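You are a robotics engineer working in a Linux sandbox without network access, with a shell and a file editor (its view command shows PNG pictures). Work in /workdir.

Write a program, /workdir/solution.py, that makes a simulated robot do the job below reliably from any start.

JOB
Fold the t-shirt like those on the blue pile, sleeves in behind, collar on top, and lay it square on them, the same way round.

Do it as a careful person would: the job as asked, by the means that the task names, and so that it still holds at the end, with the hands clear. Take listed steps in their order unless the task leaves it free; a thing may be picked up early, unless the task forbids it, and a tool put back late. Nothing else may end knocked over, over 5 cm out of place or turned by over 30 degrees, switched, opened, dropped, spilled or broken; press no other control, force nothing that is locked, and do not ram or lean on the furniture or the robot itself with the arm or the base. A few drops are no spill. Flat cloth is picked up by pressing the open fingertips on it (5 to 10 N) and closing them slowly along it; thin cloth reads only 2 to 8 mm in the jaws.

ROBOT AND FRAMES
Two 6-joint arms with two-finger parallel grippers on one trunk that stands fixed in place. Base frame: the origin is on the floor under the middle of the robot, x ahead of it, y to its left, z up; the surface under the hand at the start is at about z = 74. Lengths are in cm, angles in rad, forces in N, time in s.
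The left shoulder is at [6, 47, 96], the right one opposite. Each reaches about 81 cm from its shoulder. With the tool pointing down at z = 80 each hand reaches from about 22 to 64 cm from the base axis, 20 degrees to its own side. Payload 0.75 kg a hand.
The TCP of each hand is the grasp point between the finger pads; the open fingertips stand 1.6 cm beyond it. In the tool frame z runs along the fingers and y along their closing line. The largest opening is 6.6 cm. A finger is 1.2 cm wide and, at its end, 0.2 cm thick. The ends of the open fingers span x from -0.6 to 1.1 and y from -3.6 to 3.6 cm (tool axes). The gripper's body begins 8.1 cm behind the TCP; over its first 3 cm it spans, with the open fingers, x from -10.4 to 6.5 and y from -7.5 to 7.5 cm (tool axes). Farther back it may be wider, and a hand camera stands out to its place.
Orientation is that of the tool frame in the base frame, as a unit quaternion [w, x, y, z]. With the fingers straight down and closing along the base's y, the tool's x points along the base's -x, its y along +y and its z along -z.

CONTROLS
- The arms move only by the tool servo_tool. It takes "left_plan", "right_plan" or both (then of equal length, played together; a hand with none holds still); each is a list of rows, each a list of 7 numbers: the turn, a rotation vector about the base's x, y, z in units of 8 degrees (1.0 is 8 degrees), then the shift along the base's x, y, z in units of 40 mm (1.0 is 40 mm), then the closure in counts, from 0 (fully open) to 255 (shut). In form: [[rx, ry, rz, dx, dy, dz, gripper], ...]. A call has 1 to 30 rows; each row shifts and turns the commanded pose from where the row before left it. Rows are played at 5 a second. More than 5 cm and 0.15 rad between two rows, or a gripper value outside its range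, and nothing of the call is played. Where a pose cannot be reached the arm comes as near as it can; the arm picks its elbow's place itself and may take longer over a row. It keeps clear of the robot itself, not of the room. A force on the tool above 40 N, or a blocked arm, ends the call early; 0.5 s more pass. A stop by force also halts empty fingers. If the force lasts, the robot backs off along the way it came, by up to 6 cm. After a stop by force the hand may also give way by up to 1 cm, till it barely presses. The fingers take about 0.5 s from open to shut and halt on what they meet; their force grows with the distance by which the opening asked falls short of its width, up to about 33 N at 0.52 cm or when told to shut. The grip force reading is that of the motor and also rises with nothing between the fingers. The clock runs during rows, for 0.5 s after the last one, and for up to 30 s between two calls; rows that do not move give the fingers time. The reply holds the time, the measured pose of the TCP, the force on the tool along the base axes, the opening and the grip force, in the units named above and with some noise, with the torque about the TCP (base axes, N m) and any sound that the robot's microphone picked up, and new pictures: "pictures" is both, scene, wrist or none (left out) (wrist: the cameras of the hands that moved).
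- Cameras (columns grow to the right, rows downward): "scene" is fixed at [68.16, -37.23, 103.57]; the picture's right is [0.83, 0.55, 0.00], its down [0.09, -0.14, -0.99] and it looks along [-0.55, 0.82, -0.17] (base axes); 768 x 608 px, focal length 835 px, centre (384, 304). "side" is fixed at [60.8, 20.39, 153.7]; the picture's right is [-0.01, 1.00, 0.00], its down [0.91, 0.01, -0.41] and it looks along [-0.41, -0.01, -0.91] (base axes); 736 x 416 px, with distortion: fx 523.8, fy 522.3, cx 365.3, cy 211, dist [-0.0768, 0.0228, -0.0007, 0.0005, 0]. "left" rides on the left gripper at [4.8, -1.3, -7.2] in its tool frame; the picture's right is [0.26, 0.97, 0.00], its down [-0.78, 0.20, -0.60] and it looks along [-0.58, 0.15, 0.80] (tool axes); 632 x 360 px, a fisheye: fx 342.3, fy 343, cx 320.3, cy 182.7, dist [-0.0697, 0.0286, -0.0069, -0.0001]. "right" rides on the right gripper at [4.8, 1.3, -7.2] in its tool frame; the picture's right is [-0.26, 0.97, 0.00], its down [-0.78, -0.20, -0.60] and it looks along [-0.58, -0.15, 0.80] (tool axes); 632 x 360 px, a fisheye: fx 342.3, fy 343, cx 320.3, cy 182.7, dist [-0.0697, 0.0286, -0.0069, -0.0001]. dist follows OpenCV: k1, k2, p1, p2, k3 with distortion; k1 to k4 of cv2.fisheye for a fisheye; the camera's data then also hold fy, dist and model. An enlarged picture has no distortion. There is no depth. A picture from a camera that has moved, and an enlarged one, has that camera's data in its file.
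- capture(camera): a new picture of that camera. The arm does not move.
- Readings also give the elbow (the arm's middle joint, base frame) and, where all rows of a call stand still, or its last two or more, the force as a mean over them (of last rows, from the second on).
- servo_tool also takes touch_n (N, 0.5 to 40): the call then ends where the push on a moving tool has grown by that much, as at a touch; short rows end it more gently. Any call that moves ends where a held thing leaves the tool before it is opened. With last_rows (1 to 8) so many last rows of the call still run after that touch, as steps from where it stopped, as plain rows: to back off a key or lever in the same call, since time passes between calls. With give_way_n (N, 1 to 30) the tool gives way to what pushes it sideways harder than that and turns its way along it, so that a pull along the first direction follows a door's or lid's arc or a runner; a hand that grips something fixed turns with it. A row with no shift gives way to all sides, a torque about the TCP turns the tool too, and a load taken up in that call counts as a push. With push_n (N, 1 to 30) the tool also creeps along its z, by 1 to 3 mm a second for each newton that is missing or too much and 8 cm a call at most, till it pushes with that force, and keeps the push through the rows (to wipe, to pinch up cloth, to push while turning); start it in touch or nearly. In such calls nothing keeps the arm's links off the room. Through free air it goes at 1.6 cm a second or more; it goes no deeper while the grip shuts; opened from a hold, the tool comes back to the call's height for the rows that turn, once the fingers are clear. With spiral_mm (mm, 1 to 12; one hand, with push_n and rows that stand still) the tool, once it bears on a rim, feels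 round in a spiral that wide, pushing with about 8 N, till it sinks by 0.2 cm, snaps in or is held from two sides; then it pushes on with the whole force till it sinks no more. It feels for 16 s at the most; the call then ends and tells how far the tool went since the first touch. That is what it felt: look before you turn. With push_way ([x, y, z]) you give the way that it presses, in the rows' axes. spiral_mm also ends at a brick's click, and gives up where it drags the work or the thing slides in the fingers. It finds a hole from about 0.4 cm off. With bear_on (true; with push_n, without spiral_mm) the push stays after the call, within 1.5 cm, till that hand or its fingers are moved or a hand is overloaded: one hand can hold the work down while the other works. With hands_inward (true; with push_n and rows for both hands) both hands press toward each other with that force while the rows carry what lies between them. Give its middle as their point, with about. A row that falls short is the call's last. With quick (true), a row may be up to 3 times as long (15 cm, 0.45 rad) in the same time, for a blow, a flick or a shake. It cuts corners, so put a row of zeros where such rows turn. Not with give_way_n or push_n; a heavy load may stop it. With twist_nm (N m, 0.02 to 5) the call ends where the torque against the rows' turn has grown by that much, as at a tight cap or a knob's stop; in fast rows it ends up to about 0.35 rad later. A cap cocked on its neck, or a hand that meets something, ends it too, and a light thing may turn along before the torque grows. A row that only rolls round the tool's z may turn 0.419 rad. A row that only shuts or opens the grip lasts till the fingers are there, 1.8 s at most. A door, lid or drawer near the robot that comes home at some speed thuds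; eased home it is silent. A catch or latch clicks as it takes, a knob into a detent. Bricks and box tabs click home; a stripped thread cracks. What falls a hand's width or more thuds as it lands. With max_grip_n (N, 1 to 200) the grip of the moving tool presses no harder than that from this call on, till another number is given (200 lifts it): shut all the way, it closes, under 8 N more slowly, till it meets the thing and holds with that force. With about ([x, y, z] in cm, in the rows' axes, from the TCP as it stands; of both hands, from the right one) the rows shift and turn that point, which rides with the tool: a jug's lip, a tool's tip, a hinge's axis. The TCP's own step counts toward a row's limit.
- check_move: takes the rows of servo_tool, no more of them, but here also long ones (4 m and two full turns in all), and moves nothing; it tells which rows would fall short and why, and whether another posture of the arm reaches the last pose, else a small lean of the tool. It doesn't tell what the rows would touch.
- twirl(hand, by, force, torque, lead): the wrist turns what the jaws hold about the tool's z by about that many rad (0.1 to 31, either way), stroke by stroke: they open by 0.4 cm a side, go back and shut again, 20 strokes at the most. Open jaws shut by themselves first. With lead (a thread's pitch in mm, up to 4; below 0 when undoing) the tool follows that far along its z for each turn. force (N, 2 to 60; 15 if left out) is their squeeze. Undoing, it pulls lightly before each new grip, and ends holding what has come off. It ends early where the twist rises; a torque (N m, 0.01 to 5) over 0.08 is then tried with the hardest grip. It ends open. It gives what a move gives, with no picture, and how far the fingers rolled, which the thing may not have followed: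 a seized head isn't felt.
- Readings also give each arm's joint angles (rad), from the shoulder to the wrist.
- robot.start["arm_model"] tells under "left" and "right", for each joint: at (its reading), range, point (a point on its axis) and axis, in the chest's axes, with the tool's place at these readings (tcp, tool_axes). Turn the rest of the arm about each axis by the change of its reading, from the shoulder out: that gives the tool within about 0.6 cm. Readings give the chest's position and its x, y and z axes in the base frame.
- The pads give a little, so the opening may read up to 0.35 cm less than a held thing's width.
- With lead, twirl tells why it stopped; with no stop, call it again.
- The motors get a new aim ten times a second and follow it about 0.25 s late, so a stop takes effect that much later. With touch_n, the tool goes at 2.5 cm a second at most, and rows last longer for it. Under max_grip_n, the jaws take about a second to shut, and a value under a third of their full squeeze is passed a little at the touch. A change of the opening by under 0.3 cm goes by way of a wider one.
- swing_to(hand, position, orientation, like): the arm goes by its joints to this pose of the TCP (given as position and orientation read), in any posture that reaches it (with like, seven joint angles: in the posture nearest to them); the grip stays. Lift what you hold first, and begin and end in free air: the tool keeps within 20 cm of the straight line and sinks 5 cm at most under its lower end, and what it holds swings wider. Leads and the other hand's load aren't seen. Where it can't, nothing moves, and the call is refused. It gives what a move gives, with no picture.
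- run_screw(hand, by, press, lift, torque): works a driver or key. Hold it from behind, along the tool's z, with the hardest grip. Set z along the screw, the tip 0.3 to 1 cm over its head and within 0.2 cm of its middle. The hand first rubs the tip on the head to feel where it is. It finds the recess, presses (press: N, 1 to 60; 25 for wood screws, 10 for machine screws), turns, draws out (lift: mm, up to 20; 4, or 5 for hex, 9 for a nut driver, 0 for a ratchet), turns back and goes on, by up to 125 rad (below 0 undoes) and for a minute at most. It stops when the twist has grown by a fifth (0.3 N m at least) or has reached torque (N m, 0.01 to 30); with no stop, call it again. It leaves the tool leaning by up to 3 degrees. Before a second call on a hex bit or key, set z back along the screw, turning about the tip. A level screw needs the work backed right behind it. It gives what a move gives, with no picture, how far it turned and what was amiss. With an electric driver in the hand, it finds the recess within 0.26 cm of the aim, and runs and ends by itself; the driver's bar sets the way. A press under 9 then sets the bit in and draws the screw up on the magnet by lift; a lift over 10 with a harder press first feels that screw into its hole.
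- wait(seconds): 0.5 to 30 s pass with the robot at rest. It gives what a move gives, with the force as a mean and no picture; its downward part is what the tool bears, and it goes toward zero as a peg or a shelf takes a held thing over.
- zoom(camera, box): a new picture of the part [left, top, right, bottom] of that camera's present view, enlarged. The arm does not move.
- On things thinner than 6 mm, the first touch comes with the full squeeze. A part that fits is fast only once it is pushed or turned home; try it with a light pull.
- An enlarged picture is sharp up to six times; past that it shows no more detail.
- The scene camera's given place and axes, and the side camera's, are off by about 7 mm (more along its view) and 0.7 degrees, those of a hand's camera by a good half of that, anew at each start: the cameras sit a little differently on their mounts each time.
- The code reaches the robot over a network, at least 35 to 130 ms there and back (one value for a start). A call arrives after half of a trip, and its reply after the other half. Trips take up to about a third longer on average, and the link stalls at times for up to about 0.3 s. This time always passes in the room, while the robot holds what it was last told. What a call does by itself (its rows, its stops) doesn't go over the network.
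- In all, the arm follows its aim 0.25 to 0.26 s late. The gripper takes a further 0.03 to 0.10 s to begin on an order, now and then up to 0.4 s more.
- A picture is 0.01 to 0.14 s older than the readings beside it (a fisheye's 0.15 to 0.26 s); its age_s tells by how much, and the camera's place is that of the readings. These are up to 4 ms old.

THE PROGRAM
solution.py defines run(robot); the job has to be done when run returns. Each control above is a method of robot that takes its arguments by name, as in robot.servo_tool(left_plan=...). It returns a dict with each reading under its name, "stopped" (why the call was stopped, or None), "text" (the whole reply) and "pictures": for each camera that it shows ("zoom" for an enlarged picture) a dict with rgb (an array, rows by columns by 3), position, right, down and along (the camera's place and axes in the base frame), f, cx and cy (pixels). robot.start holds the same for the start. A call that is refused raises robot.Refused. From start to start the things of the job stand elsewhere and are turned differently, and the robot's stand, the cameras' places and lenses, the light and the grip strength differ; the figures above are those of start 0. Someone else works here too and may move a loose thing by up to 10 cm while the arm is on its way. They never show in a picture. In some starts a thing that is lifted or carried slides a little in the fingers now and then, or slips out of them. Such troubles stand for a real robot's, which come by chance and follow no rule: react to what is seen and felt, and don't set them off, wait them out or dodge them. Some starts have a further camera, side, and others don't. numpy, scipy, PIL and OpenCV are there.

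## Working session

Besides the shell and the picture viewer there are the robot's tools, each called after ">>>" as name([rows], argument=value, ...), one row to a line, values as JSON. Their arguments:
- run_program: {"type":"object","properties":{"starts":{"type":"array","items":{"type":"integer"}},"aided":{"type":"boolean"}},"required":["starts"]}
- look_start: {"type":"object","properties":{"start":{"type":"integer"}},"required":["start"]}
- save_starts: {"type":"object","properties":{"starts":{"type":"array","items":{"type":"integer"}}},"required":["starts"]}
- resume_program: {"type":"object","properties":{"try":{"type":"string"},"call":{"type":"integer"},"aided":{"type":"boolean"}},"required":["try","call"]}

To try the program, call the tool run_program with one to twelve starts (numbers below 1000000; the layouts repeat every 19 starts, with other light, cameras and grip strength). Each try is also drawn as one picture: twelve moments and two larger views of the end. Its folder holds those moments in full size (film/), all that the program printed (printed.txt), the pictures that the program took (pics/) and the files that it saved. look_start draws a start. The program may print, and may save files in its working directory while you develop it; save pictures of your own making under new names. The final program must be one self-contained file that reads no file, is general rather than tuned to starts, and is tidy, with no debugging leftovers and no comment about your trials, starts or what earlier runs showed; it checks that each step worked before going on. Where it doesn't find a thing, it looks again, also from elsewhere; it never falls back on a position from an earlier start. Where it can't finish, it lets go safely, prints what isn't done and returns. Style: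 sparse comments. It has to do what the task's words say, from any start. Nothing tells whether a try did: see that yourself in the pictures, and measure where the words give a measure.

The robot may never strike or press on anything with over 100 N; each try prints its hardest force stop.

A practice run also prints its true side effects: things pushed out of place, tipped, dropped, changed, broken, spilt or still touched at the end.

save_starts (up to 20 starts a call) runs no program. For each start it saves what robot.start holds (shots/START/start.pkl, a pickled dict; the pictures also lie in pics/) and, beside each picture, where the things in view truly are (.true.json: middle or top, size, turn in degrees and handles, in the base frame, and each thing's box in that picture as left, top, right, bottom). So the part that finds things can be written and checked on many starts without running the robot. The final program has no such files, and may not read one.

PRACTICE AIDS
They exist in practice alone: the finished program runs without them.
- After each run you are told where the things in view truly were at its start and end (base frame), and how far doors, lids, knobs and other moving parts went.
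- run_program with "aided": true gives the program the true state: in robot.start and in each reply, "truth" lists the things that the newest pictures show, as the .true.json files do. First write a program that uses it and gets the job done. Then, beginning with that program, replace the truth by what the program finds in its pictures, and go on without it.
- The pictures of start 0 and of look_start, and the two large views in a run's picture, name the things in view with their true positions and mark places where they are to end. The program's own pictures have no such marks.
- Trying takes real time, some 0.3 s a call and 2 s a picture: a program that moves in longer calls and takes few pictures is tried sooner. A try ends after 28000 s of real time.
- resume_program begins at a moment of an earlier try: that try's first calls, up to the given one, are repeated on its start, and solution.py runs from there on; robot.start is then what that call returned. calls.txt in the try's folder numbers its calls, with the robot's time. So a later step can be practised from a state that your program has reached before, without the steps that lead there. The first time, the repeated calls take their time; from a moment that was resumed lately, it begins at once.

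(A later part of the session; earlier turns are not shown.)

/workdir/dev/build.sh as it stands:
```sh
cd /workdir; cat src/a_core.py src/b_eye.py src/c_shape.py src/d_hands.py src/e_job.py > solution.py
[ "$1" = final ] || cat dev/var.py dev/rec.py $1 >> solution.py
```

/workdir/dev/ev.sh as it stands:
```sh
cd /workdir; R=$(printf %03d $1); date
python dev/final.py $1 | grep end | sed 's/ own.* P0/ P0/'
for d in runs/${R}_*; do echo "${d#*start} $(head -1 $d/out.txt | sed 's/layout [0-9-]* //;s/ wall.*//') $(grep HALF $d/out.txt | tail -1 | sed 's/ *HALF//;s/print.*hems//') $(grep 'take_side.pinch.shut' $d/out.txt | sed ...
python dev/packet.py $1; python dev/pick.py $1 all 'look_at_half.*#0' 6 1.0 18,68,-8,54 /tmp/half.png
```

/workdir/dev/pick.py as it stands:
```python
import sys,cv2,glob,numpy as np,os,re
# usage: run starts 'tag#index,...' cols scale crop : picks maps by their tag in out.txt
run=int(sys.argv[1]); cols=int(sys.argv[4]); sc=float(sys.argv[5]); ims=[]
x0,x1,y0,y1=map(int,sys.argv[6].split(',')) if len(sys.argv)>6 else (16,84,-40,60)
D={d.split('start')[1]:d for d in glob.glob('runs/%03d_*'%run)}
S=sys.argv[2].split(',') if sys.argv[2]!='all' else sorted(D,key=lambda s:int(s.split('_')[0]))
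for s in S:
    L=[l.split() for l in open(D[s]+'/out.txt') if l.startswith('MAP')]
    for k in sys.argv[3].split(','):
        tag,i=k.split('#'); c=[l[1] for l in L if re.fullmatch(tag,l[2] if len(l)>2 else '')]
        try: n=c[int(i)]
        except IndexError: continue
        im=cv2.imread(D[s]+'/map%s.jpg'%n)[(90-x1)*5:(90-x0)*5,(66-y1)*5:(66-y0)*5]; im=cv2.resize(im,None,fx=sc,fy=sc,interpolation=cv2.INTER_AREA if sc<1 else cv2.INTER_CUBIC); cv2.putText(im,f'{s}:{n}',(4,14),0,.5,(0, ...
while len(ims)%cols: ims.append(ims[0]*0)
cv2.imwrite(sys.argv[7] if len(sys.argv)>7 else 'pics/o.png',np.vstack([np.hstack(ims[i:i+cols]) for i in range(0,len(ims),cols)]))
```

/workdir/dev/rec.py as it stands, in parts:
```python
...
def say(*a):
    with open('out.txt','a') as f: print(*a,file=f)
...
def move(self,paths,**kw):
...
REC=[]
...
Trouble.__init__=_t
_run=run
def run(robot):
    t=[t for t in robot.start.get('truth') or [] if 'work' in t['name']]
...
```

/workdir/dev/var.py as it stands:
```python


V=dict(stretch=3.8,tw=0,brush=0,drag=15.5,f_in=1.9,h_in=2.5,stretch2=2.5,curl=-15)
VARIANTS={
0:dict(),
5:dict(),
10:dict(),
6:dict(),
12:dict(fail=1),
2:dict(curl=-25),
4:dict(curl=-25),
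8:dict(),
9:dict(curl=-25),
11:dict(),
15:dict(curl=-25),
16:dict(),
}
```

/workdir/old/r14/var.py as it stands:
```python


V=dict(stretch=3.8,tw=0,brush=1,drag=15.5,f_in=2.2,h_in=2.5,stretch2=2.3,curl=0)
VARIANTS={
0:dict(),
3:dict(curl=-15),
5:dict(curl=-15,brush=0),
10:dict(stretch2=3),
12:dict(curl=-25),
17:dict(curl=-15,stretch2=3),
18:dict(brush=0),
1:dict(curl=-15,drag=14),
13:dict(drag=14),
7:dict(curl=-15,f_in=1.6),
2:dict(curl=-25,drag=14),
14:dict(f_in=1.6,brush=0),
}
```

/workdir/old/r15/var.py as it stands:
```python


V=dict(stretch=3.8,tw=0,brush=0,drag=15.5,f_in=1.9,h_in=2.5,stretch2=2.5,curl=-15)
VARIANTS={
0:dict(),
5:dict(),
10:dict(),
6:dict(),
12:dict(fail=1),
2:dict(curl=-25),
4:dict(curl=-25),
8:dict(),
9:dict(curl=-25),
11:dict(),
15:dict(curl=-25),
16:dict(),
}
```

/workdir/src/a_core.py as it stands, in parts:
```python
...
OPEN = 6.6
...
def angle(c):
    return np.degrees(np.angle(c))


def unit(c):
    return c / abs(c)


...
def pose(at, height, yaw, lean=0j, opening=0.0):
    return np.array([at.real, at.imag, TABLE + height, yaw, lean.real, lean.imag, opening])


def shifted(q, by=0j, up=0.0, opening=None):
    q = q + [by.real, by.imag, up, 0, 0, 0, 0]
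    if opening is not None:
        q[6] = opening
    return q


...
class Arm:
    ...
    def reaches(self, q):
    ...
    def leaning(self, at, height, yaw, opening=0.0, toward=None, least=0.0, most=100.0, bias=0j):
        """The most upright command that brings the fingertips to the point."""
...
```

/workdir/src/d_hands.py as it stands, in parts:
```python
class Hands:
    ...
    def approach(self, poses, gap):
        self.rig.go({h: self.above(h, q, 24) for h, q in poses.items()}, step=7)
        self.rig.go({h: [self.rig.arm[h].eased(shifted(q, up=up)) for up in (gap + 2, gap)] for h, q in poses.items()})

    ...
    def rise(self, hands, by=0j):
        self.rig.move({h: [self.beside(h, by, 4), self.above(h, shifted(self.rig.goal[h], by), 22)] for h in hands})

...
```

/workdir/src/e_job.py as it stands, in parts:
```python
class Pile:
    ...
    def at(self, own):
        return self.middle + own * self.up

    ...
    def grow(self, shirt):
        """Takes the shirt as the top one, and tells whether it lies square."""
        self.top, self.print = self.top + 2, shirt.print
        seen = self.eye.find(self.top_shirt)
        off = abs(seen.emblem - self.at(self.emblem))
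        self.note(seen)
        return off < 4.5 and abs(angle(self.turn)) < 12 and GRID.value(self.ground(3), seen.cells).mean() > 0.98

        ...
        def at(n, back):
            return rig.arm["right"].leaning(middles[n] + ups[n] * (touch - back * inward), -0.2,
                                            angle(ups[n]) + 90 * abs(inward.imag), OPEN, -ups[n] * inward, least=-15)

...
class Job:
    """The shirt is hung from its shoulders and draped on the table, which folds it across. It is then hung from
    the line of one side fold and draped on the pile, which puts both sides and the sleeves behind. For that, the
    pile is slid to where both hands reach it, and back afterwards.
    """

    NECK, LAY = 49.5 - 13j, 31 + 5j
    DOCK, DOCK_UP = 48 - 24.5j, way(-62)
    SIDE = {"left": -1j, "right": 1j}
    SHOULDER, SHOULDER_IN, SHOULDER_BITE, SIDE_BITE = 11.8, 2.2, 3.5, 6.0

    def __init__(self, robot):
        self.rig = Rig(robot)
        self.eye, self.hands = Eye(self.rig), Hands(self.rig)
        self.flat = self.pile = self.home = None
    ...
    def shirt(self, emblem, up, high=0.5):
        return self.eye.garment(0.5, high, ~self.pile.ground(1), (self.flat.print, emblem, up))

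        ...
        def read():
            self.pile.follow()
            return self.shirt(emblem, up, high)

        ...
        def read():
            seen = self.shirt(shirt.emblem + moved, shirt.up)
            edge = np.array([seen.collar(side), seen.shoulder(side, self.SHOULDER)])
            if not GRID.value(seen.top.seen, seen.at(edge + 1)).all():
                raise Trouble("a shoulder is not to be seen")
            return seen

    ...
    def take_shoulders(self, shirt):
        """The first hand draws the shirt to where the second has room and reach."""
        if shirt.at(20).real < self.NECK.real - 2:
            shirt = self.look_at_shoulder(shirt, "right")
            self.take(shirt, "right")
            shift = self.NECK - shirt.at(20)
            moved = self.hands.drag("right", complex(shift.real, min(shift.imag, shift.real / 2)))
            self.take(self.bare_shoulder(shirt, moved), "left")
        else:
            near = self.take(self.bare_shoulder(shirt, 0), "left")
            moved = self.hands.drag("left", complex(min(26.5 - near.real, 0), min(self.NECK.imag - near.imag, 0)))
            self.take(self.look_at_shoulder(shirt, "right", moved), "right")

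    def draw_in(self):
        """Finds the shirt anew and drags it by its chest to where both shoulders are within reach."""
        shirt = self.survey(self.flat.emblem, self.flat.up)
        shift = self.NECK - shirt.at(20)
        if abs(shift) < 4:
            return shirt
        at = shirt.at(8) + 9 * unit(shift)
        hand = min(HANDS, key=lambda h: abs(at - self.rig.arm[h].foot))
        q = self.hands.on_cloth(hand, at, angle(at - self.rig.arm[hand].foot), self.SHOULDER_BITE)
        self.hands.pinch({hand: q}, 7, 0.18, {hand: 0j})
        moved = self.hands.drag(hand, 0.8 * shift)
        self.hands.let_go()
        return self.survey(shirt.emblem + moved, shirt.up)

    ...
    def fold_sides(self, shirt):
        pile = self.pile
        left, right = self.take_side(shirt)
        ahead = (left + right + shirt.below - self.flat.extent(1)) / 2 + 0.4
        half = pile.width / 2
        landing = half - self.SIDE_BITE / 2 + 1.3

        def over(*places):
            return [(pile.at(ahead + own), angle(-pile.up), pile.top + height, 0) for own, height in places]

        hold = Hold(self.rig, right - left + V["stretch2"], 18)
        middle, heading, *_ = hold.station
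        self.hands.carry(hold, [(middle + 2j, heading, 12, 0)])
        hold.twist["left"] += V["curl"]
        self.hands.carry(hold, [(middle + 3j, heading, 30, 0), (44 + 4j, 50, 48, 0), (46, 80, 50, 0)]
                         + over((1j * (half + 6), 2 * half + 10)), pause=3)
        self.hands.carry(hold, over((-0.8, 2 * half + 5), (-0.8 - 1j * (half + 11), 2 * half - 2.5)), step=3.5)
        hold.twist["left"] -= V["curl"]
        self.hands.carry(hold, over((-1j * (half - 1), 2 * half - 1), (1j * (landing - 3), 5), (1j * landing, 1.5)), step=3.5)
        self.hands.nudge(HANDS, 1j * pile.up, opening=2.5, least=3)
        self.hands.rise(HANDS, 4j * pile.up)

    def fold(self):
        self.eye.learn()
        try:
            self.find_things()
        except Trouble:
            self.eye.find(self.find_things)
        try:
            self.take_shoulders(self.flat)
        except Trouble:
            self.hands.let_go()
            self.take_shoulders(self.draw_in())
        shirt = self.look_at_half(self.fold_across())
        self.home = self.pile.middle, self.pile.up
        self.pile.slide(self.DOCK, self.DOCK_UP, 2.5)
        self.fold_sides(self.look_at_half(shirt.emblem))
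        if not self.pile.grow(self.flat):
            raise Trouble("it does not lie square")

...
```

View /tmp/packet.png

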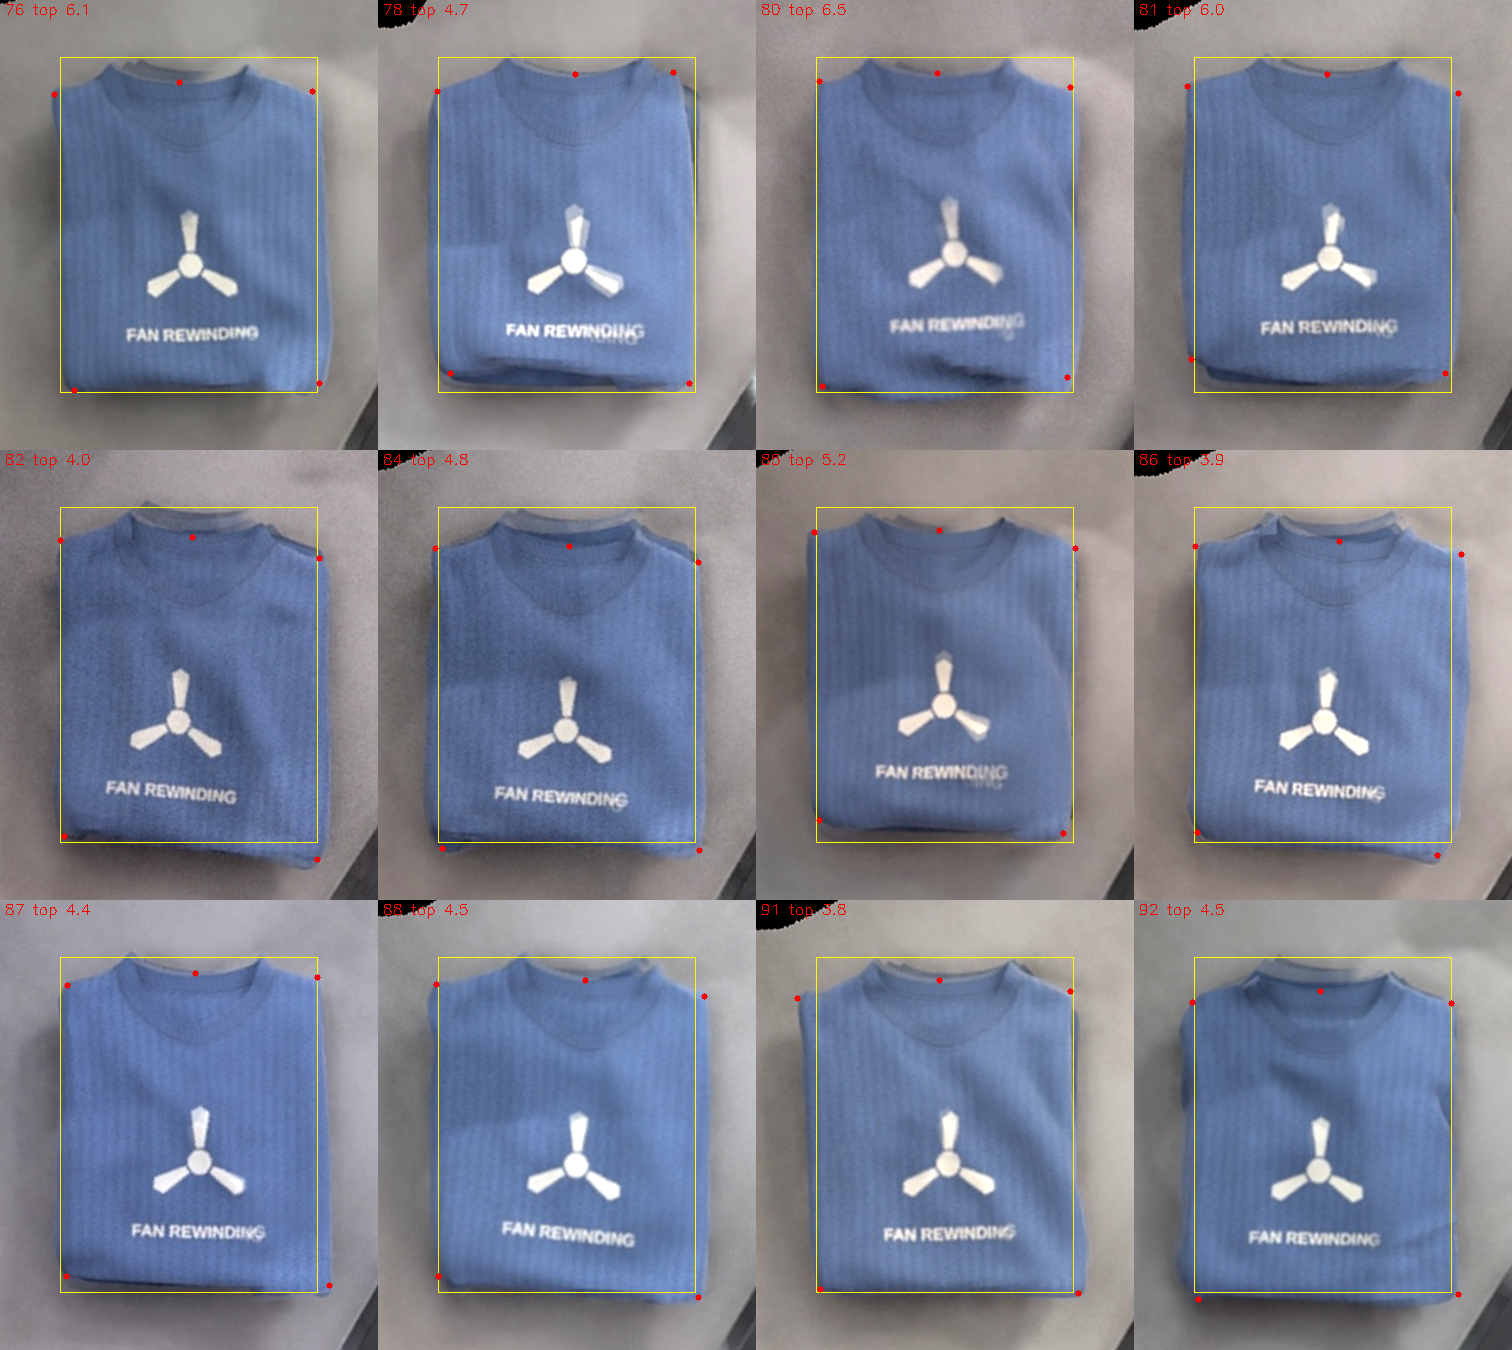

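View /tmp/half.png

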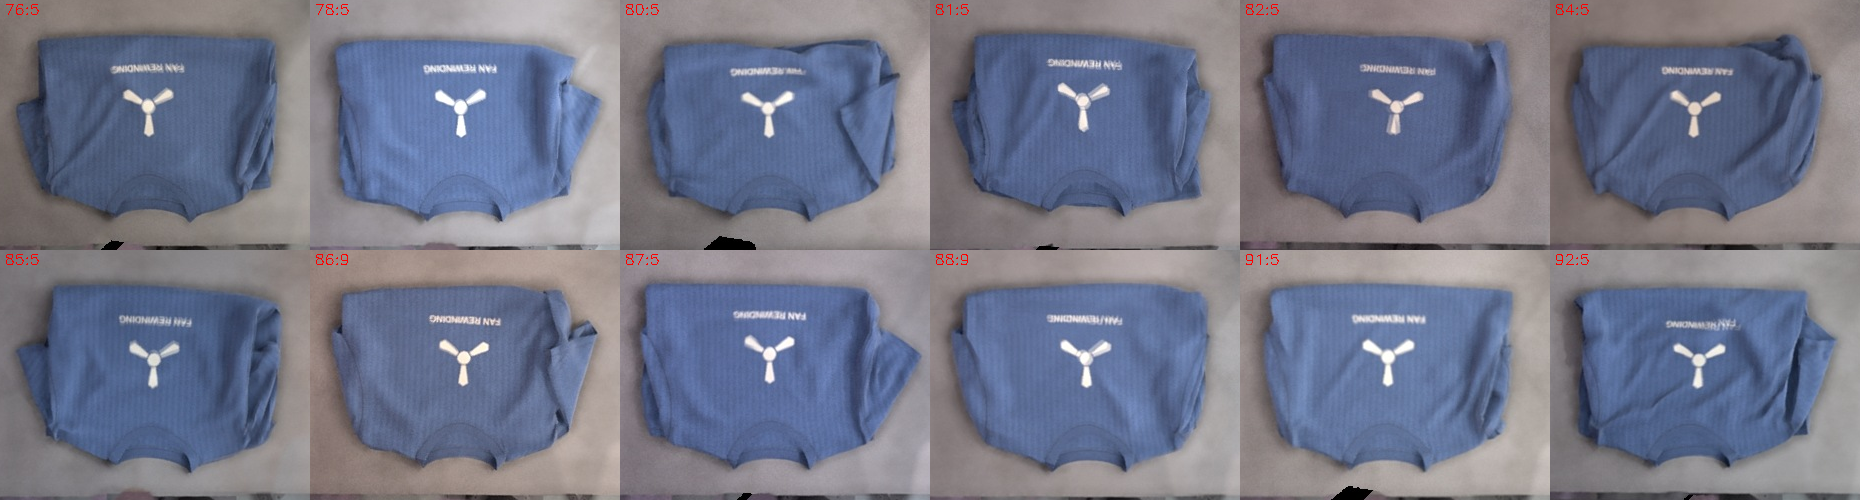

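```bash
cd /workdir && grep -B3 -A1 STOP runs/015_start82/out.txt | cut -c1-220; grep "drag t\|seen take\|SHOULDER\|seen draw\|sleeve.shut\|TROUBLE" runs/015_start86/out.txt | cut -c1-130; python - <<'EOF'
def sub(p,old,new):
    s=open(p).read(); assert s.count(old)==1,(p,old); open(p,'w').write(s.replace(old,new))
sub('src/e_job.py','''    def fold(self):
''','''    def pat(self):
        """Presses the side fold that was draped, which stands highest."""
        pile, arm = self.pile, self.rig.arm["right"]
        spots = [arm.leaning(pile.at(along - 1j * (pile.width / 2 - V["pat_in"])), pile.top + V["pat_z"], angle(1j * pile.up), OPEN,
                             1j * pile.up, least=V["pat_lean"]) for along in (7, -3, -13)]
        self.hands.approach({"right": spots[0]}, 8)
        self.rig.move({"right": [shifted(q, up=up) for q in spots for up in (8, 0, 0, 8)]}, step=3)
        self.hands.rise(["right"])

    def fold(self):
''')
sub('src/e_job.py','''        if not self.pile.grow(self.flat):''','''        self.pat()
        if not self.pile.grow(self.flat):''')
s=open('dev/rec.py').read().replace('_run=run\n','''def endview(job):
    p,rig=job.pile,job.rig; q=rig.arm['left'].leaning(p.at(-33-2j),2.5,angle(p.up),OPEN,p.up,least=27)
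    if rig.goal['left'][2]>85: job.hands.approach({'left':q},4)
    rig.move({'left':q},pause=1); say('TOP %.1f'%(REC[0].seen.get('T',{}).get('top_z',0)-77.9))
_pat=Job.pat
def pat2(self):
    endview(self); _pat(self); endview(self); self.hands.rise(['left'])
Job.pat=pat2
_run=run
''');open('dev/rec.py','w').write(s)
open('dev/var.py','w').write('''

V=dict(stretch=3.8,tw=0,brush=1,drag=15.5,f_in=2.3,h_in=2.5,stretch2=2.5,curl=-15,pat_in=4,pat_z=.5,pat_lean=30,d_l=11,d_h=-2.5,r_l=-1,r_h=-1)
A=dict(d_l=9,d_h=-5,r_l=-4,r_h=-5)
B=dict(d_l=13,d_h=-7,r_l=-5,r_h=-7)
VARIANTS={
0:dict(),
5:dict(A),
4:dict(B),
9:dict(pat_in=3,pat_z=0),
3:dict(A,pat_in=3,pat_z=0),
1:dict(B,pat_in=3,pat_z=0),
2:dict(curl=0),
7:dict(A,curl=0),
13:dict(B,curl=0),
14:dict(curl=-8,pat_in=6),
17:dict(A,curl=-8,pat_in=6),
18:dict(B,curl=-8,pat_in=6),
}
''')
sub('src/e_job.py','(-0.8 - 1j * (half + 11), 2 * half - 2.5)','(-0.8 - 1j * (half + V["d_l"]), 2 * half + V["d_h"])')
sub('src/e_job.py','(-1j * (half - 1), 2 * half - 1)','(-1j * (half + V["r_l"]), 2 * half + V["r_h"])')
EOF
sh dev/build.sh dev/dry.py; python dev/fake.py 14_58 && grep "pat2\|TROUBLE\|!!" /tmp/f/out.txt | cut -c1-150
```

```text
56 take_shoulders.take.pinch.shut t=57/366 l p=[ 29.1 -15.6  -0.2] yaw=68 ln=26 err=[-0.3 -0.2  0.6] F=[ 5. -9.  8.] op=0.31
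    T centre=[48.0,8.9,74.7] corners=[[73.0,20.3,76.2],[40.5,44.4,75.1],[17.4,-5.3,76.8],[69.2,-17.1,74.5]] top_z=77.9 own_corners=[[49.5,20.1,76.6],[31.8,37.4,74.2],[17.4,-5.3,76.8],[63.5,-9.0,76.1]] lies_open=0.75 neck
58 take_shoulders.drag t=58/398 l p=[ 27.4 -14.9   0.7] yaw=64 ln=20 err=[ 0.5  0.6 -0.6] F=[1. 2. 5.] op=0.31
   STOP None ["left hand out of reach, approached as far as the arm can: row 3 (row 3: the arm would meet the robot's body; short by 0.3 cm and 0.017 rad)"]
    T centre=[47.6,9.0,74.7] corners=[[72.2,20.9,77.0],[40.5,44.4,75.1],[17.8,-5.9,74.0],[67.8,-17.6,74.5]] top_z=77.9 own_corners=[[49.5,20.1,76.6],[31.8,37.4,74.2],[17.1,-3.8,76.7],[62.4,-9.2,76.1]] lies_open=0.74 neck
   seen take_shoulders.look_at_shoulder.find.shirt (43.8+2.9j) ang -90.8 score 0.94
   SHOULDER right [23.7 +7.8j 19.3+17.3j 18.4+19.6j 17.4+21.3j]
37 take_shoulders.drag t=38/200 r p=[ 69.  -12.1   1.6] yaw=77 ln=40 err=[-0.8 -0.  -0.5] F=[-10.  -4.   2.] op=0.28
   seen take_shoulders.bare_shoulder.look_at_shoulder.find.shirt (48.3+1.6j) ang -82.5 score 0.96
49 take_shoulders.bare_shoulder.open_sleeve.shut t=61/643 l p=[41.8 -0.9  1.3] yaw=5 ln=6 err=[-0.1  0.5 -0.5] F=[-1.  2. -0.] op=
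   seen take_shoulders.bare_shoulder.look_at_shoulder.find.shirt (48+0.3j) ang -78.8 score 0.92
   SHOULDER left [22.4 -7.8j 18.5-17.3j 17.4-19.6j 16.9-21.3j]
   TROUBLE take_shoulders.take.on_cloth.level._t ('a place that is needed lies out of reach',)
   seen draw_in.survey.find.follow.top_shirt (34.1-42.9j) ang -1.0 score 0.99
   seen draw_in.survey.find.shirt (48.1+0.6j) ang -78.8 score 0.93
79 draw_in.drag t=94/1130 l p=[43.9  6.4  0.2] yaw=-54 ln=3 err=[-0.4  0.2 -1.4] F=[ 7. -8. -1.] op=0.18
   seen draw_in.survey.find.follow.top_shirt (34.1-42.9j) ang -0.3 score 0.98
   seen draw_in.survey.find.shirt (45.7+5.2j) ang -88.5 score 0.41
   seen take_shoulders.look_at_shoulder.find.shirt (45.7+5.2j) ang -87.0 score 0.41
   SHOULDER right [23.6 +4.8j 20.6+14.3j 19.7+16.6j 19. +18.3j]
110 take_shoulders.drag t=128/1431 r p=[ 66.2 -10.1   0.9] yaw=66 ln=34 err=[-0.7 -0.1 -1.2] F=[ 6.  3. -1.] op=0.28
   seen take_shoulders.bare_shoulder.look_at_shoulder.find.shirt (47.4+2.2j) ang -78.0 score 0.65
   SHOULDER left [21.7 -5.5j 18.5-15.j  17.8-17.3j 17.3-19.j ]
Not done: folding the shirt onto the pile; a place that is needed lies out of reach.
14_58 163.60000000000005 6.9862236976623535
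   TROUBLE pat2.endview.leaning._t ('a place that is needed lies out of reach',)
```

```bash
cd /workdir && python - <<'EOF'
def sub(p,old,new):
    s=open(p).read(); assert s.count(old)==1,(p,old); open(p,'w').write(s.replace(old,new))
sub('src/e_job.py','at = shirt.at(8) + 9 * unit(shift)','at = shirt.emblem + 15 * unit(shift)')
sub('src/e_job.py','NECK, LAY = 49.5 - 13j','NECK, LAY = 48.3 - 13j')
sub('src/e_job.py','self.NECK.real - 2:','self.NECK.real - 1:')
sub('src/e_job.py','min(26.5 - near.real, 0)','min(27.3 - near.real, 0)')
sub('dev/rec.py','''q=rig.arm['left'].leaning(p.at(-33-2j),2.5,angle(p.up),OPEN,p.up,least=27)
''','''q=None
    for lean in(26,23,20,17,14):
        c=pose(p.at(-31+1j),2,angle(p.up)-10,lean*p.up,OPEN)
        if rig.arm['left'].reaches(c): q=c; break
    if q is None: return
''')
EOF
sh dev/build.sh dev/dry.py; python dev/fake.py 14_58 && grep "pat2\|TROUBLE\|!!" /tmp/f/out.txt | cut -c1-150
```

```text
Not done: folding the shirt onto the pile; a place that is needed lies out of reach.
14_58 170.20000000000002 6.5926032066345215
102 pat2.endview.approach t=137/5 l p=[32.3  6.4 24.5] yaw=-71 ln=20 err=[ 0.  0. -0.] F=[0 0 0] op=6.6
103 pat2.endview.approach t=138/5 l p=[34.4  3.3  6. ] yaw=-72 ln=25 err=[ 0.  0. -0.] F=[0 0 0] op=6.6
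104 pat2.endview t=139/5 l p=[34.4  3.3  2. ] yaw=-72 ln=25 err=[ 0.  0. -0.] F=[0 0 0] op=6.6
   TROUBLE pat2.pat.leaning._t ('a place that is needed lies out of reach',)
```

```bash
cd /workdir && sed -i 's/pat_lean=30/pat_lean=-20/' dev/var.py && sh dev/build.sh dev/dry.py; python dev/fake.py 14_58 14_60 && grep "pat2\|TROUBLE\|!!" /tmp/f/out.txt | cut -c1-150 | head -12;  sh dev/build.sh && python -c "import solution" && mkdir -p old/r16 && cp src/* dev/var.py old/r16/
```

```text
14_58 180.4 6.738487720489502
14_60 186.00000000000003 6.833177089691162
102 pat2.endview.approach t=137/6 l p=[32.3  6.4 24.5] yaw=-71 ln=20 err=[ 0.  0. -0.] F=[0 0 0] op=6.6
103 pat2.endview.approach t=138/6 l p=[34.4  3.3  6. ] yaw=-72 ln=25 err=[ 0.  0. -0.] F=[0 0 0] op=6.6
104 pat2.endview t=139/6 l p=[34.4  3.3  2. ] yaw=-72 ln=25 err=[ 0.  0. -0.] F=[0 0 0] op=6.6
105 pat2.pat.approach t=141/6 r p=[ 37.9 -36.8  24.2] yaw=20 ln=14 err=[ 0. -0. -0.] F=[0 0 0] op=6.6
106 pat2.pat.approach t=143/6 r p=[ 41.6 -35.8  12. ] yaw=24 ln=19 err=[ 0. -0.  0.] F=[0 0 0] op=6.6
107 pat2.pat t=149/6 r p=[ 32.2 -18.   12. ] yaw=24 ln=20 err=[ 0. -0.  0.] F=[0 0 0] op=6.6
108 pat2.pat.rise t=151/6 r p=[ 32.3 -17.9  22.2] yaw=19 ln=15 err=[ 0. -0. -0.] F=[0 0 0] op=6.6
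109 pat2.endview t=152/6 l p=[34.4  3.3  2. ] yaw=-72 ln=25 err=[ 0.  0. -0.] F=[0 0 0] op=6.6
110 pat2.rise t=154/6 l p=[32.3  6.4 22.5] yaw=-71 ln=20 err=[ 0.  0. -0.] F=[0 0 0] op=6.6
106 pat2.endview.approach t=141/6 l p=[32.4  6.7 24.2] yaw=-71 ln=17 err=[ 0.  0. -0.] F=[0 0 0] op=6.6
107 pat2.endview.approach t=143/6 l p=[34.4  3.3  6. ] yaw=-72 ln=25 err=[ 0.  0. -0.] F=[0 0 0] op=6.6
108 pat2.endview t=144/6 l p=[34.4  3.3  2. ] yaw=-72 ln=25 err=[ 0.  0. -0.] F=[0 0 0] op=6.6
```

>>> run_program(starts=[95,100,99,104,98,96,97,102,108,109,112,113], aided=true)

```text
start 95: the program ran to its end; ended at 234 s after 198 calls; force stops 0; side effects: none; picture: runs/016_start95/film.png
truly, at the start (base frame, cm): blue work t-shirt middle [47.1, 19.2, 74.7], its own corners (two of the hem, then the upper outer ends) [[48.1, 29.9, 76.7], [31.4, 47.9, 74.2], [40.4, 10.3, 77.1], [58.8, -0.5, 76.2]], the middle of its top edge [42.9, -10.5, 74.2], 67% lying open; folded blue t-shirt middle [46.0, -41.9, 76.9], turned -103.0 degrees
truly, at the end (base frame, cm): blue work t-shirt middle [43.7, -40.7, 78.9], its own corners (two of the hem, then the upper outer ends) [[59.2, -35.0, 78.1], [53.7, -41.7, 78.3], [47.7, -36.3, 78.0], [48.3, -43.4, 79.4]], the middle of its top edge [62.4, -43.4, 78.1], 31% lying open; folded blue t-shirt middle [46.0, -41.2, 76.9], turned -99.0 degrees
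truly, parts that move: mailer left inner wall turns from 90 (shut) to 0 (open) degrees: -0 at the start, -0 to -0 on the way, -0 at the end; mailer left wall top turns from 90 (shut) to 0 (open) degrees: -0 at the start, -0 to -0 on the way, -0 at the end; mailer left outer wall turns from 90 (shut) to 0 (open) degrees: -0 at the start, -0 to -0 on the way, -0 at the end; mailer left front ear turns from 90 (shut) to 0 (open) degrees: -0 at the start, -0 to -0 on the way, -0 at the end; mailer left back ear turns from 90 (shut) to 0 (open) degrees: 0 at the start, 0 to 0 on the way, 0 at the end

start 100: the program ran to its end; ended at 246 s after 206 calls; force stops 0; side effects: none; picture: runs/016_start100/film.png
truly, at the start (base frame, cm): blue work t-shirt middle [47.8, 11.4, 74.7], its own corners (two of the hem, then the upper outer ends) [[49.0, 22.1, 76.7], [32.5, 40.2, 74.2], [41.1, 2.6, 77.1], [59.4, -8.4, 76.2]], the middle of its top edge [43.3, -18.3, 74.2], 67% lying open
truly, at the end (base frame, cm): blue work t-shirt middle [42.7, -40.4, 79.2], its own corners (two of the hem, then the upper outer ends) [[58.2, -35.5, 78.1], [53.7, -38.5, 78.5], [45.9, -35.2, 78.0], [49.3, -39.6, 79.1]], the middle of its top edge [60.2, -45.3, 78.1], 28% lying open; folded blue t-shirt middle [44.5, -41.7, 76.9], turned -100.0 degrees
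truly, parts that move: mailer left inner wall turns from 90 (shut) to 0 (open) degrees: -0 at the start, -0 to -0 on the way, -0 at the end; mailer left front ear turns from 90 (shut) to 0 (open) degrees: -0 at the start, -0 to -0 on the way, -0 at the end

start 99: the program ran to its end; ended at 235 s after 205 calls; force stops 0; side effects: none; picture: runs/016_start99/film.png
truly, at the start (base frame, cm): blue work t-shirt middle [41.7, 17.2, 74.7], its own corners (two of the hem, then the upper outer ends) [[41.6, 27.9, 76.7], [23.0, 43.9, 74.2], [36.1, 7.6, 77.1], [55.6, -1.2, 76.2]], the middle of its top edge [40.9, -12.9, 74.2], 67% lying open
truly, at the end (base frame, cm): blue work t-shirt middle [42.4, -42.8, 79.2], its own corners (two of the hem, then the upper outer ends) [[55.8, -38.4, 78.1], [46.0, -47.2, 79.5], [45.4, -37.4, 78.0], [50.0, -46.8, 79.4]], the middle of its top edge [61.7, -41.4, 78.1], 29% lying open; folded blue t-shirt middle [45.9, -41.5, 76.9], turned -87.0 degrees
truly, parts that move: mailer left inner wall turns from 90 (shut) to 0 (open) degrees: -0 at the start, -0 to -0 on the way, -0 at the end; mailer left wall top turns from 90 (shut) to 0 (open) degrees: -0 at the start, -0 to -0 on the way, -0 at the end; mailer left outer wall turns from 90 (shut) to 0 (open) degrees: -0 at the start, -0 to -0 on the way, -0 at the end; mailer left back ear turns from 90 (shut) to 0 (open) degrees: 0 at the start, 0 to 0 on the way, 0 at the end; mailer left front ear turns from 90 (shut) to 0 (open) degrees: -0 at the start, -0 to -0 on the way, -0 at the end

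start 104: the program ran to its end; ended at 121 s after 105 calls; force stops 1, the hardest at 40 N; side effects: shop pile was pushed out of place; picture: runs/016_start104/film.png
truly, at the start (base frame, cm): blue work t-shirt middle [47.0, 15.9, 74.7], its own corners (two of the hem, then the upper outer ends) [[48.0, 26.6, 76.7], [31.4, 44.6, 74.2], [40.3, 7.1, 77.1], [58.6, -3.9, 76.2]], the middle of its top edge [42.7, -13.8, 74.2], 68% lying open
truly, at the end (base frame, cm): blue work t-shirt middle [44.1, 24.2, 74.9], its own corners (two of the hem, then the upper outer ends) [[31.2, -0.2, 75.2], [30.6, 45.7, 74.2], [44.9, 47.1, 74.7], [46.5, 1.1, 75.1]], the middle of its top edge [25.7, 24.8, 74.2], 47% lying open; folded blue t-shirt middle [46.9, -31.7, 76.9], turned -125.0 degrees; folded blue t-shirt middle [46.2, -31.9, 74.9], turned -126.0 degrees
truly, parts that move: mailer left inner wall turns from 90 (shut) to 0 (open) degrees: -0 at the start, -0 to -0 on the way, -0 at the end; mailer left wall top turns from 90 (shut) to 0 (open) degrees: -0 at the start, -0 to -0 on the way, -0 at the end; mailer left outer wall turns from 90 (shut) to 0 (open) degrees: -0 at the start, -0 to -0 on the way, -0 at the end; mailer left front ear turns from 90 (shut) to 0 (open) degrees: -0 at the start, -0 to -0 on the way, -0 at the end; mailer back wall turns from 90 (shut) to 0 (open) degrees: -0 at the start, -0 to -0 on the way, -0 at the end; mailer lid turns from 90 (shut) to 0 (open) degrees: -0 at the start, -0 to -0 on the way, -0 at the end
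Not done: folding the shirt onto the pile; a move was stopped: stopped in row 23 (right hand): the force on the tool passed its limit at 40 N (the readings are from after the stop); the commanded pose is now the measured one.

start 98: the program ran to its end; ended at 215 s after 187 calls; force stops 0; side effects: none; picture: runs/016_start98/film.png
truly, at the start (base frame, cm): blue work t-shirt middle [51.9, 12.0, 74.7], its own corners (two of the hem, then the upper outer ends) [[50.5, 22.6, 76.7], [30.2, 36.4, 74.2], [47.4, 1.9, 77.1], [67.8, -4.5, 76.2]], the middle of its top edge [54.6, -17.9, 74.2], 67% lying open
truly, at the end (base frame, cm): blue work t-shirt middle [39.6, -42.7, 79.0], its own corners (two of the hem, then the upper outer ends) [[52.9, -42.6, 78.1], [51.3, -47.3, 78.2], [41.3, -38.7, 78.0], [42.2, -47.1, 79.0]], the middle of its top edge [58.4, -45.8, 78.1], 29% lying open; folded blue t-shirt middle [42.7, -44.3, 76.9], turned -95.0 degrees
truly, parts that move: mailer left inner wall turns from 90 (shut) to 0 (open) degrees: -0 at the start, -0 to -0 on the way, -0 at the end; mailer left wall top turns from 90 (shut) to 0 (open) degrees: -0 at the start, -0 to -0 on the way, -0 at the end; mailer left outer wall turns from 90 (shut) to 0 (open) degrees: -0 at the start, -0 to -0 on the way, -0 at the end; mailer left front ear turns from 90 (shut) to 0 (open) degrees: -0 at the start, -0 to -0 on the way, -0 at the end

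start 96: the program ran to its end; ended at 117 s after 103 calls; force stops 1, the hardest at 40 N; side effects: shop pile was pushed out of place; picture: runs/016_start96/film.png
truly, at the start (base frame, cm): blue work t-shirt middle [51.6, 13.3, 74.7], its own corners (two of the hem, then the upper outer ends) [[51.1, 23.9, 76.7], [31.9, 39.3, 74.2], [46.3, 3.5, 77.1], [66.1, -4.6, 76.2]], the middle of its top edge [51.7, -16.8, 74.2], 67% lying open
truly, at the end (base frame, cm): blue work t-shirt middle [44.2, 24.1, 74.9], its own corners (two of the hem, then the upper outer ends) [[28.7, 2.6, 74.2], [33.9, 48.7, 74.2], [43.6, 43.9, 75.0], [47.5, -1.3, 74.1]], the middle of its top edge [25.0, 22.0, 74.2], 47% lying open; folded blue t-shirt middle [55.2, -36.4, 76.9], turned -129.0 degrees; folded blue t-shirt middle [54.4, -36.5, 74.9], turned -130.0 degrees; capacitor middle [34.0, -79.5, 74.9], turned -82.0 degrees; blue carton middle [41.5, -79.0, 74.8], turned -95.0 degrees
truly, parts that move: mailer left inner wall turns from 90 (shut) to 0 (open) degrees: -0 at the start, -0 to -0 on the way, -0 at the end; mailer left outer wall turns from 90 (shut) to 0 (open) degrees: -0 at the start, -0 to -0 on the way, -0 at the end; mailer left front ear turns from 90 (shut) to 0 (open) degrees: -0 at the start, -0 to -0 on the way, -0 at the end
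Not done: folding the shirt onto the pile; a move was stopped: stopped in row 17 (right hand): the force on the tool passed its limit at 40 N (the readings are from after the stop); the commanded pose is now the measured one.

start 97: the program ran to its end; ended at 91 s after 80 calls; force stops 0; side effects: none; picture: runs/016_start97/film.png
truly, at the start (base frame, cm): blue work t-shirt middle [47.2, 14.1, 74.7], its own corners (two of the hem, then the upper outer ends) [[46.3, 24.8, 76.7], [26.6, 39.4, 74.2], [42.3, 4.2, 77.1], [62.4, -3.1, 76.2]], the middle of its top edge [48.6, -15.9, 74.2], 67% lying open
truly, at the end (base frame, cm): blue work t-shirt middle [30.8, 22.4, 78.4], its own corners (two of the hem, then the upper outer ends) [[39.4, 23.9, 75.1], [32.7, 38.4, 74.2], [22.7, 23.5, 81.7], [29.9, 16.2, 75.1]], the middle of its top edge [28.7, 16.6, 80.9], 16% lying open; folded blue t-shirt middle [50.6, -40.5, 76.9], turned -81.0 degrees; folded blue t-shirt middle [51.0, -40.3, 74.9], turned -83.0 degrees
Not done: folding the shirt onto the pile; a move was stopped: stopped in row 13 (right hand): the held thing left the tool; the commanded pose is now the measured one.

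start 102: the program ran to its end; ended at 242 s after 200 calls; force stops 0; side effects: none; picture: runs/016_start102/film.png
truly, at the start (base frame, cm): blue work t-shirt middle [46.6, 12.0, 74.7], its own corners (two of the hem, then the upper outer ends) [[48.1, 22.6, 76.7], [32.3, 41.4, 74.2], [39.5, 3.5, 77.1], [57.4, -8.2, 76.2]], the middle of its top edge [41.0, -17.5, 74.2], 67% lying open
truly, at the end (base frame, cm): blue work t-shirt middle [46.1, -43.0, 79.0], its own corners (two of the hem, then the upper outer ends) [[59.9, -43.2, 78.1], [58.9, -45.9, 78.1], [48.9, -38.3, 78.0], [47.4, -42.7, 78.6]], the middle of its top edge [64.0, -47.9, 78.1], 29% lying open; folded blue t-shirt middle [48.1, -44.0, 76.9], turned -97.0 degrees
truly, parts that move: mailer left inner wall turns from 90 (shut) to 0 (open) degrees: -0 at the start, -0 to -0 on the way, -0 at the end; mailer left lid wing turns from 90 (shut) to 0 (open) degrees: 0 at the start, 0 to 0 on the way, 0 at the end; mailer left back ear turns from 90 (shut) to 0 (open) degrees: 0 at the start, 0 to 0 on the way, 0 at the end; mailer left wall top turns from 90 (shut) to 0 (open) degrees: -0 at the start, -0 to -0 on the way, -0 at the end; mailer left outer wall turns from 90 (shut) to 0 (open) degrees: -0 at the start, -0 to -0 on the way, -0 at the end

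start 108: the program ran to its end; ended at 234 s after 200 calls; force stops 0; side effects: none; picture: runs/016_start108/film.png
truly, at the start (base frame, cm): blue work t-shirt middle [45.2, 13.7, 74.7], its own corners (two of the hem, then the upper outer ends) [[44.3, 24.4, 76.7], [24.6, 39.0, 74.2], [40.3, 3.8, 77.1], [60.4, -3.5, 76.2]], the middle of its top edge [46.6, -16.3, 74.2], 67% lying open
truly, at the end (base frame, cm): blue work t-shirt middle [42.5, -42.5, 79.1], its own corners (two of the hem, then the upper outer ends) [[57.0, -33.6, 78.3], [52.1, -42.2, 78.2], [44.7, -35.3, 78.3], [49.6, -42.3, 79.8]], the middle of its top edge [60.8, -41.9, 78.1], 28% lying open
truly, parts that move: mailer left inner wall turns from 90 (shut) to 0 (open) degrees: -0 at the start, -0 to -0 on the way, -0 at the end; mailer left wall top turns from 90 (shut) to 0 (open) degrees: -0 at the start, -0 to -0 on the way, -0 at the end; mailer left outer wall turns from 90 (shut) to 0 (open) degrees: -0 at the start, -0 to -0 on the way, -0 at the end; mailer left front ear turns from 90 (shut) to 0 (open) degrees: -0 at the start, -0 to -0 on the way, -0 at the end

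start 109: the program ran to its end; ended at 247 s after 206 calls; force stops 0; side effects: none; picture: runs/016_start109/film.png
truly, at the start (base frame, cm): blue work t-shirt middle [49.1, 14.0, 74.7], its own corners (two of the hem, then the upper outer ends) [[50.0, 24.7, 76.7], [33.3, 42.6, 74.2], [42.4, 5.1, 77.1], [60.9, -5.7, 76.2]], the middle of its top edge [45.0, -15.8, 74.2], 67% lying open
truly, at the end (base frame, cm): blue work t-shirt middle [44.4, -45.1, 79.1], its own corners (two of the hem, then the upper outer ends) [[57.4, -43.1, 78.0], [61.1, -53.1, 78.1], [49.0, -42.9, 78.0], [43.8, -43.6, 79.4]], the middle of its top edge [62.0, -44.0, 78.1], 31% lying open; folded blue t-shirt middle [46.5, -44.9, 76.9], turned -88.0 degrees
truly, parts that move: mailer left inner wall turns from 90 (shut) to 0 (open) degrees: -0 at the start, -0 to -0 on the way, -0 at the end; mailer left wall top turns from 90 (shut) to 0 (open) degrees: -0 at the start, -0 to -0 on the way, -0 at the end; mailer left outer wall turns from 90 (shut) to 0 (open) degrees: -0 at the start, -0 to -0 on the way, -0 at the end; mailer left front ear turns from 90 (shut) to 0 (open) degrees: -0 at the start, -0 to -0 on the way, -0 at the end; mailer left back ear turns from 90 (shut) to 0 (open) degrees: 0 at the start, 0 to 0 on the way, 0 at the end

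start 112: the program ran to its end; ended at 226 s after 195 calls; force stops 0; side effects: none; picture: runs/016_start112/film.png
truly, at the start (base frame, cm): blue work t-shirt middle [47.7, 14.4, 74.7], its own corners (two of the hem, then the upper outer ends) [[49.4, 25.0, 76.7], [33.9, 44.1, 74.2], [40.4, 6.0, 77.1], [58.1, -6.0, 76.2]], the middle of its top edge [41.5, -15.0, 74.2], 67% lying open
truly, at the end (base frame, cm): blue work t-shirt middle [41.0, -44.9, 79.1], its own corners (two of the hem, then the upper outer ends) [[54.3, -35.6, 78.1], [53.1, -38.5, 78.5], [40.8, -38.6, 78.0], [44.8, -47.6, 79.1]], the middle of its top edge [58.2, -40.7, 78.3], 27% lying open
truly, parts that move: mailer left inner wall turns from 90 (shut) to 0 (open) degrees: -0 at the start, -0 to -0 on the way, -0 at the end; mailer left wall top turns from 90 (shut) to 0 (open) degrees: -0 at the start, -0 to -0 on the way, -0 at the end; mailer left outer wall turns from 90 (shut) to 0 (open) degrees: -0 at the start, -0 to -0 on the way, -0 at the end; mailer left front ear turns from 90 (shut) to 0 (open) degrees: -0 at the start, -0 to -0 on the way, -0 at the end; mailer front wall turns from 90 (shut) to 0 (open) degrees: 0 at the start, 0 to 0 on the way, 0 at the end

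start 113: the program ran to its end; ended at 246 s after 198 calls; force stops 0; side effects: none; picture: runs/016_start113/film.png
truly, at the start (base frame, cm): blue work t-shirt middle [47.7, 16.0, 74.7], its own corners (two of the hem, then the upper outer ends) [[47.0, 26.7, 76.7], [27.5, 41.7, 74.2], [42.6, 6.2, 77.1], [62.6, -1.5, 76.2]], the middle of its top edge [48.5, -14.0, 74.2], 67% lying open
truly, at the end (base frame, cm): blue work t-shirt middle [41.2, -40.7, 79.0], its own corners (two of the hem, then the upper outer ends) [[53.9, -34.4, 78.0], [54.4, -41.4, 78.1], [43.6, -36.3, 78.0], [46.2, -40.8, 79.9]], the middle of its top edge [59.4, -38.8, 78.1], 29% lying open; folded blue t-shirt middle [42.9, -40.7, 76.9], turned -84.0 degrees
truly, parts that move: mailer left inner wall turns from 90 (shut) to 0 (open) degrees: -0 at the start, -0 to -0 on the way, -0 at the end; mailer left wall top turns from 90 (shut) to 0 (open) degrees: -0 at the start, -0 to -0 on the way, -0 at the end; mailer left outer wall turns from 90 (shut) to 0 (open) degrees: -0 at the start, -0 to -0 on the way, -0 at the end; mailer left front ear turns from 90 (shut) to 0 (open) degrees: -0 at the start, -0 to -0 on the way, -0 at the end; mailer left back ear turns from 90 (shut) to 0 (open) degrees: 0 at the start, 0 to 0 on the way, 0 at the end; mailer front wall turns from 90 (shut) to 0 (open) degrees: 0 at the start, 0 to 0 on the way, 0 at the end
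```

```bash
cd /workdir && sh dev/ev.sh 16; for d in runs/016_*; do echo ${d#*start} $(grep TOP $d/out.txt); done
```

```text
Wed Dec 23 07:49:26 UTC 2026
  95  end (14.1,15.6) (-18.2,13.4) (-18.4,-14.4) (16.4,-13.0) neck (16.5,0.4) z0.2 top 3.8 P0 1.4/3 P1 0.7/4
  98  end (14.8,14.6) (-18.2,14.8) (-18.5,-12.8) (14.8,-12.4) neck (15.8,-0.1) z0.2 top 3.6 P0 0.6/1 P1 0.5/3
  99  end (14.2,13.9) (-17.9,12.7) (-18.4,-14.4) (15.1,-13.1) neck (15.8,-0.7) z0.2 top 3.9 P0 1.4/3 P1 0.7/4
 100  end (13.7,14.5) (-16.5,12.8) (-18.5,-11.7) (16.4,-12.0) neck (16.1,-0.8) z0.2 top 5.9 P0 0.9/3 P1 0.5/5
 102  end (15.5,12.6) (-17.2,13.5) (-17.8,-12.9) (15.5,-13.5) neck (16.3,-1.9) z0.2 top 4.0 P0 2.2/5 P1 1.8/5
 108  end (15.2,14.9) (-16.0,14.0) (-19.2,-12.0) (14.7,-12.5) neck (15.9,-0.3) z0.2 top 4.3 P0 2.1/4 P1 0.4/6
 109  end (13.2,14.2) (-18.5,13.0) (-16.3,-14.9) (15.2,-15.1) neck (15.5,0.4) z0.2 top 4.2 P0 1.9/3 P1 0.7/4
 112  end (13.8,13.8) (-17.3,12.6) (-18.4,-10.9) (14.7,-13.0) neck (15.3,-0.6) z0.4 top 5.2 P0 1.3/2 P1 1.1/4
 113  end (14.9,14.5) (-16.9,14.3) (-17.9,-13.0) (15.7,-13.2) neck (16.6,0.2) z0.2 top 3.7 P0 1.6/3 P1 0.4/4
100 {'d_l': 9, 'd_h': -5, 'r_l': -4, 'r_h': -5} below 13.2 skew -2.2 [13.4+19.8j 15.5-25.6j] l0.63 r0.84 
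102 {'d_l': 9, 'd_h': -5, 'r_l': -4, 'r_h': -5, 'curl': 0} below 12.8 skew -0.2 [15.4+20.j 16.1-20.1j] l0.65 r0.68 
104 {'pat_in': 3, 'pat_z': 0} below 13.9 skew 0.5 [14.2+24.1j 16.7-21.7j] 
 STOP stopped in row 23 (right hand): the force on the tool passed its limit at 40 N (the readings are from after the stop); the commanded pose is n
 TROUBLE slide.stroke._t ('a move was stopped: stopped in row 23 (right hand): the force on the tool passed its limit at 40 N (the readings are from
108 {'d_l': 13, 'd_h': -7, 'r_l': -5, 'r_h': -7, 'curl': 0} below 14.2 skew -2.5 [16.4+21.1j 15.7-23.3j] l0.63 r0.67 
109 {'curl': -8, 'pat_in': 6} below 12.6 skew 2.8 [15.6+24.2j 19.9-20.5j] l0.58 r0.77 
112 {'d_l': 9, 'd_h': -5, 'r_l': -4, 'r_h': -5, 'curl': -8, 'pat_in': 6} below 12.6 skew -2.5 [17.1+21.1j 16.9-25.2j] l0.68 r0.87 
113 {'d_l': 13, 'd_h': -7, 'r_l': -5, 'r_h': -7, 'curl': -8, 'pat_in': 6} below 13.3 skew -1.3 [12.1+18.2j 17.8-20.6j] l0.69 r0.69 
95 {} below 13.6 skew -3.6 [15.9+21.1j 14.5-26.6j] l0.68 r0.76 
96 {'d_l': 13, 'd_h': -7, 'r_l': -5, 'r_h': -7, 'pat_in': 3, 'pat_z': 0} below 14.1 skew -5.2 [16.6+19.3j 12. -26.9j] 
 STOP stopped in row 17 (right hand): the force on the tool passed its limit at 40 N (the readings are from after the stop); the commanded pose is n
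 TROUBLE slide.stroke._t ('a move was stopped: stopped in row 17 (right hand): the force on the tool passed its limit at 40 N (the readings are from
97 {'curl': 0} 
 STOP stopped in row 13 (right hand): the held thing left the tool; the commanded pose is now the measured one []
 TROUBLE fold_across.carry._t ('a move was stopped: stopped in row 13 (right hand): the held thing left the tool; the commanded pose is now the meas
98 {'d_l': 9, 'd_h': -5, 'r_l': -4, 'r_h': -5, 'pat_in': 3, 'pat_z': 0} below 13.9 skew 1.4 [15.+23.5j 15.-21.5j] l0.74 r0.64 
99 {'d_l': 13, 'd_h': -7, 'r_l': -5, 'r_h': -7} below 12.6 skew -0.2 [13.5+22.9j 16.9-19.3j] l0.7 r0.48 
100 TOP 6.7 TOP 6.0
102 TOP 6.0 TOP 4.2
104 STOP stopped in row 23 (right hand): the force on the tool passed its limit at 40 N (the readings are from after the stop); the commanded pose is now the measured one []
108 TOP 5.9 TOP 4.2
109 TOP 4.6 TOP 4.3
112 TOP 6.8 TOP 5.3
113 TOP 5.3 TOP 3.8
95 TOP 4.0 TOP 3.7
96 STOP stopped in row 17 (right hand): the force on the tool passed its limit at 40 N (the readings are from after the stop); the commanded pose is now the measured one []
97 STOP stopped in row 13 (right hand): the held thing left the tool; the commanded pose is now the measured one []
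98 TOP 4.7 TOP 3.4
99 TOP 4.2 TOP 3.8
```

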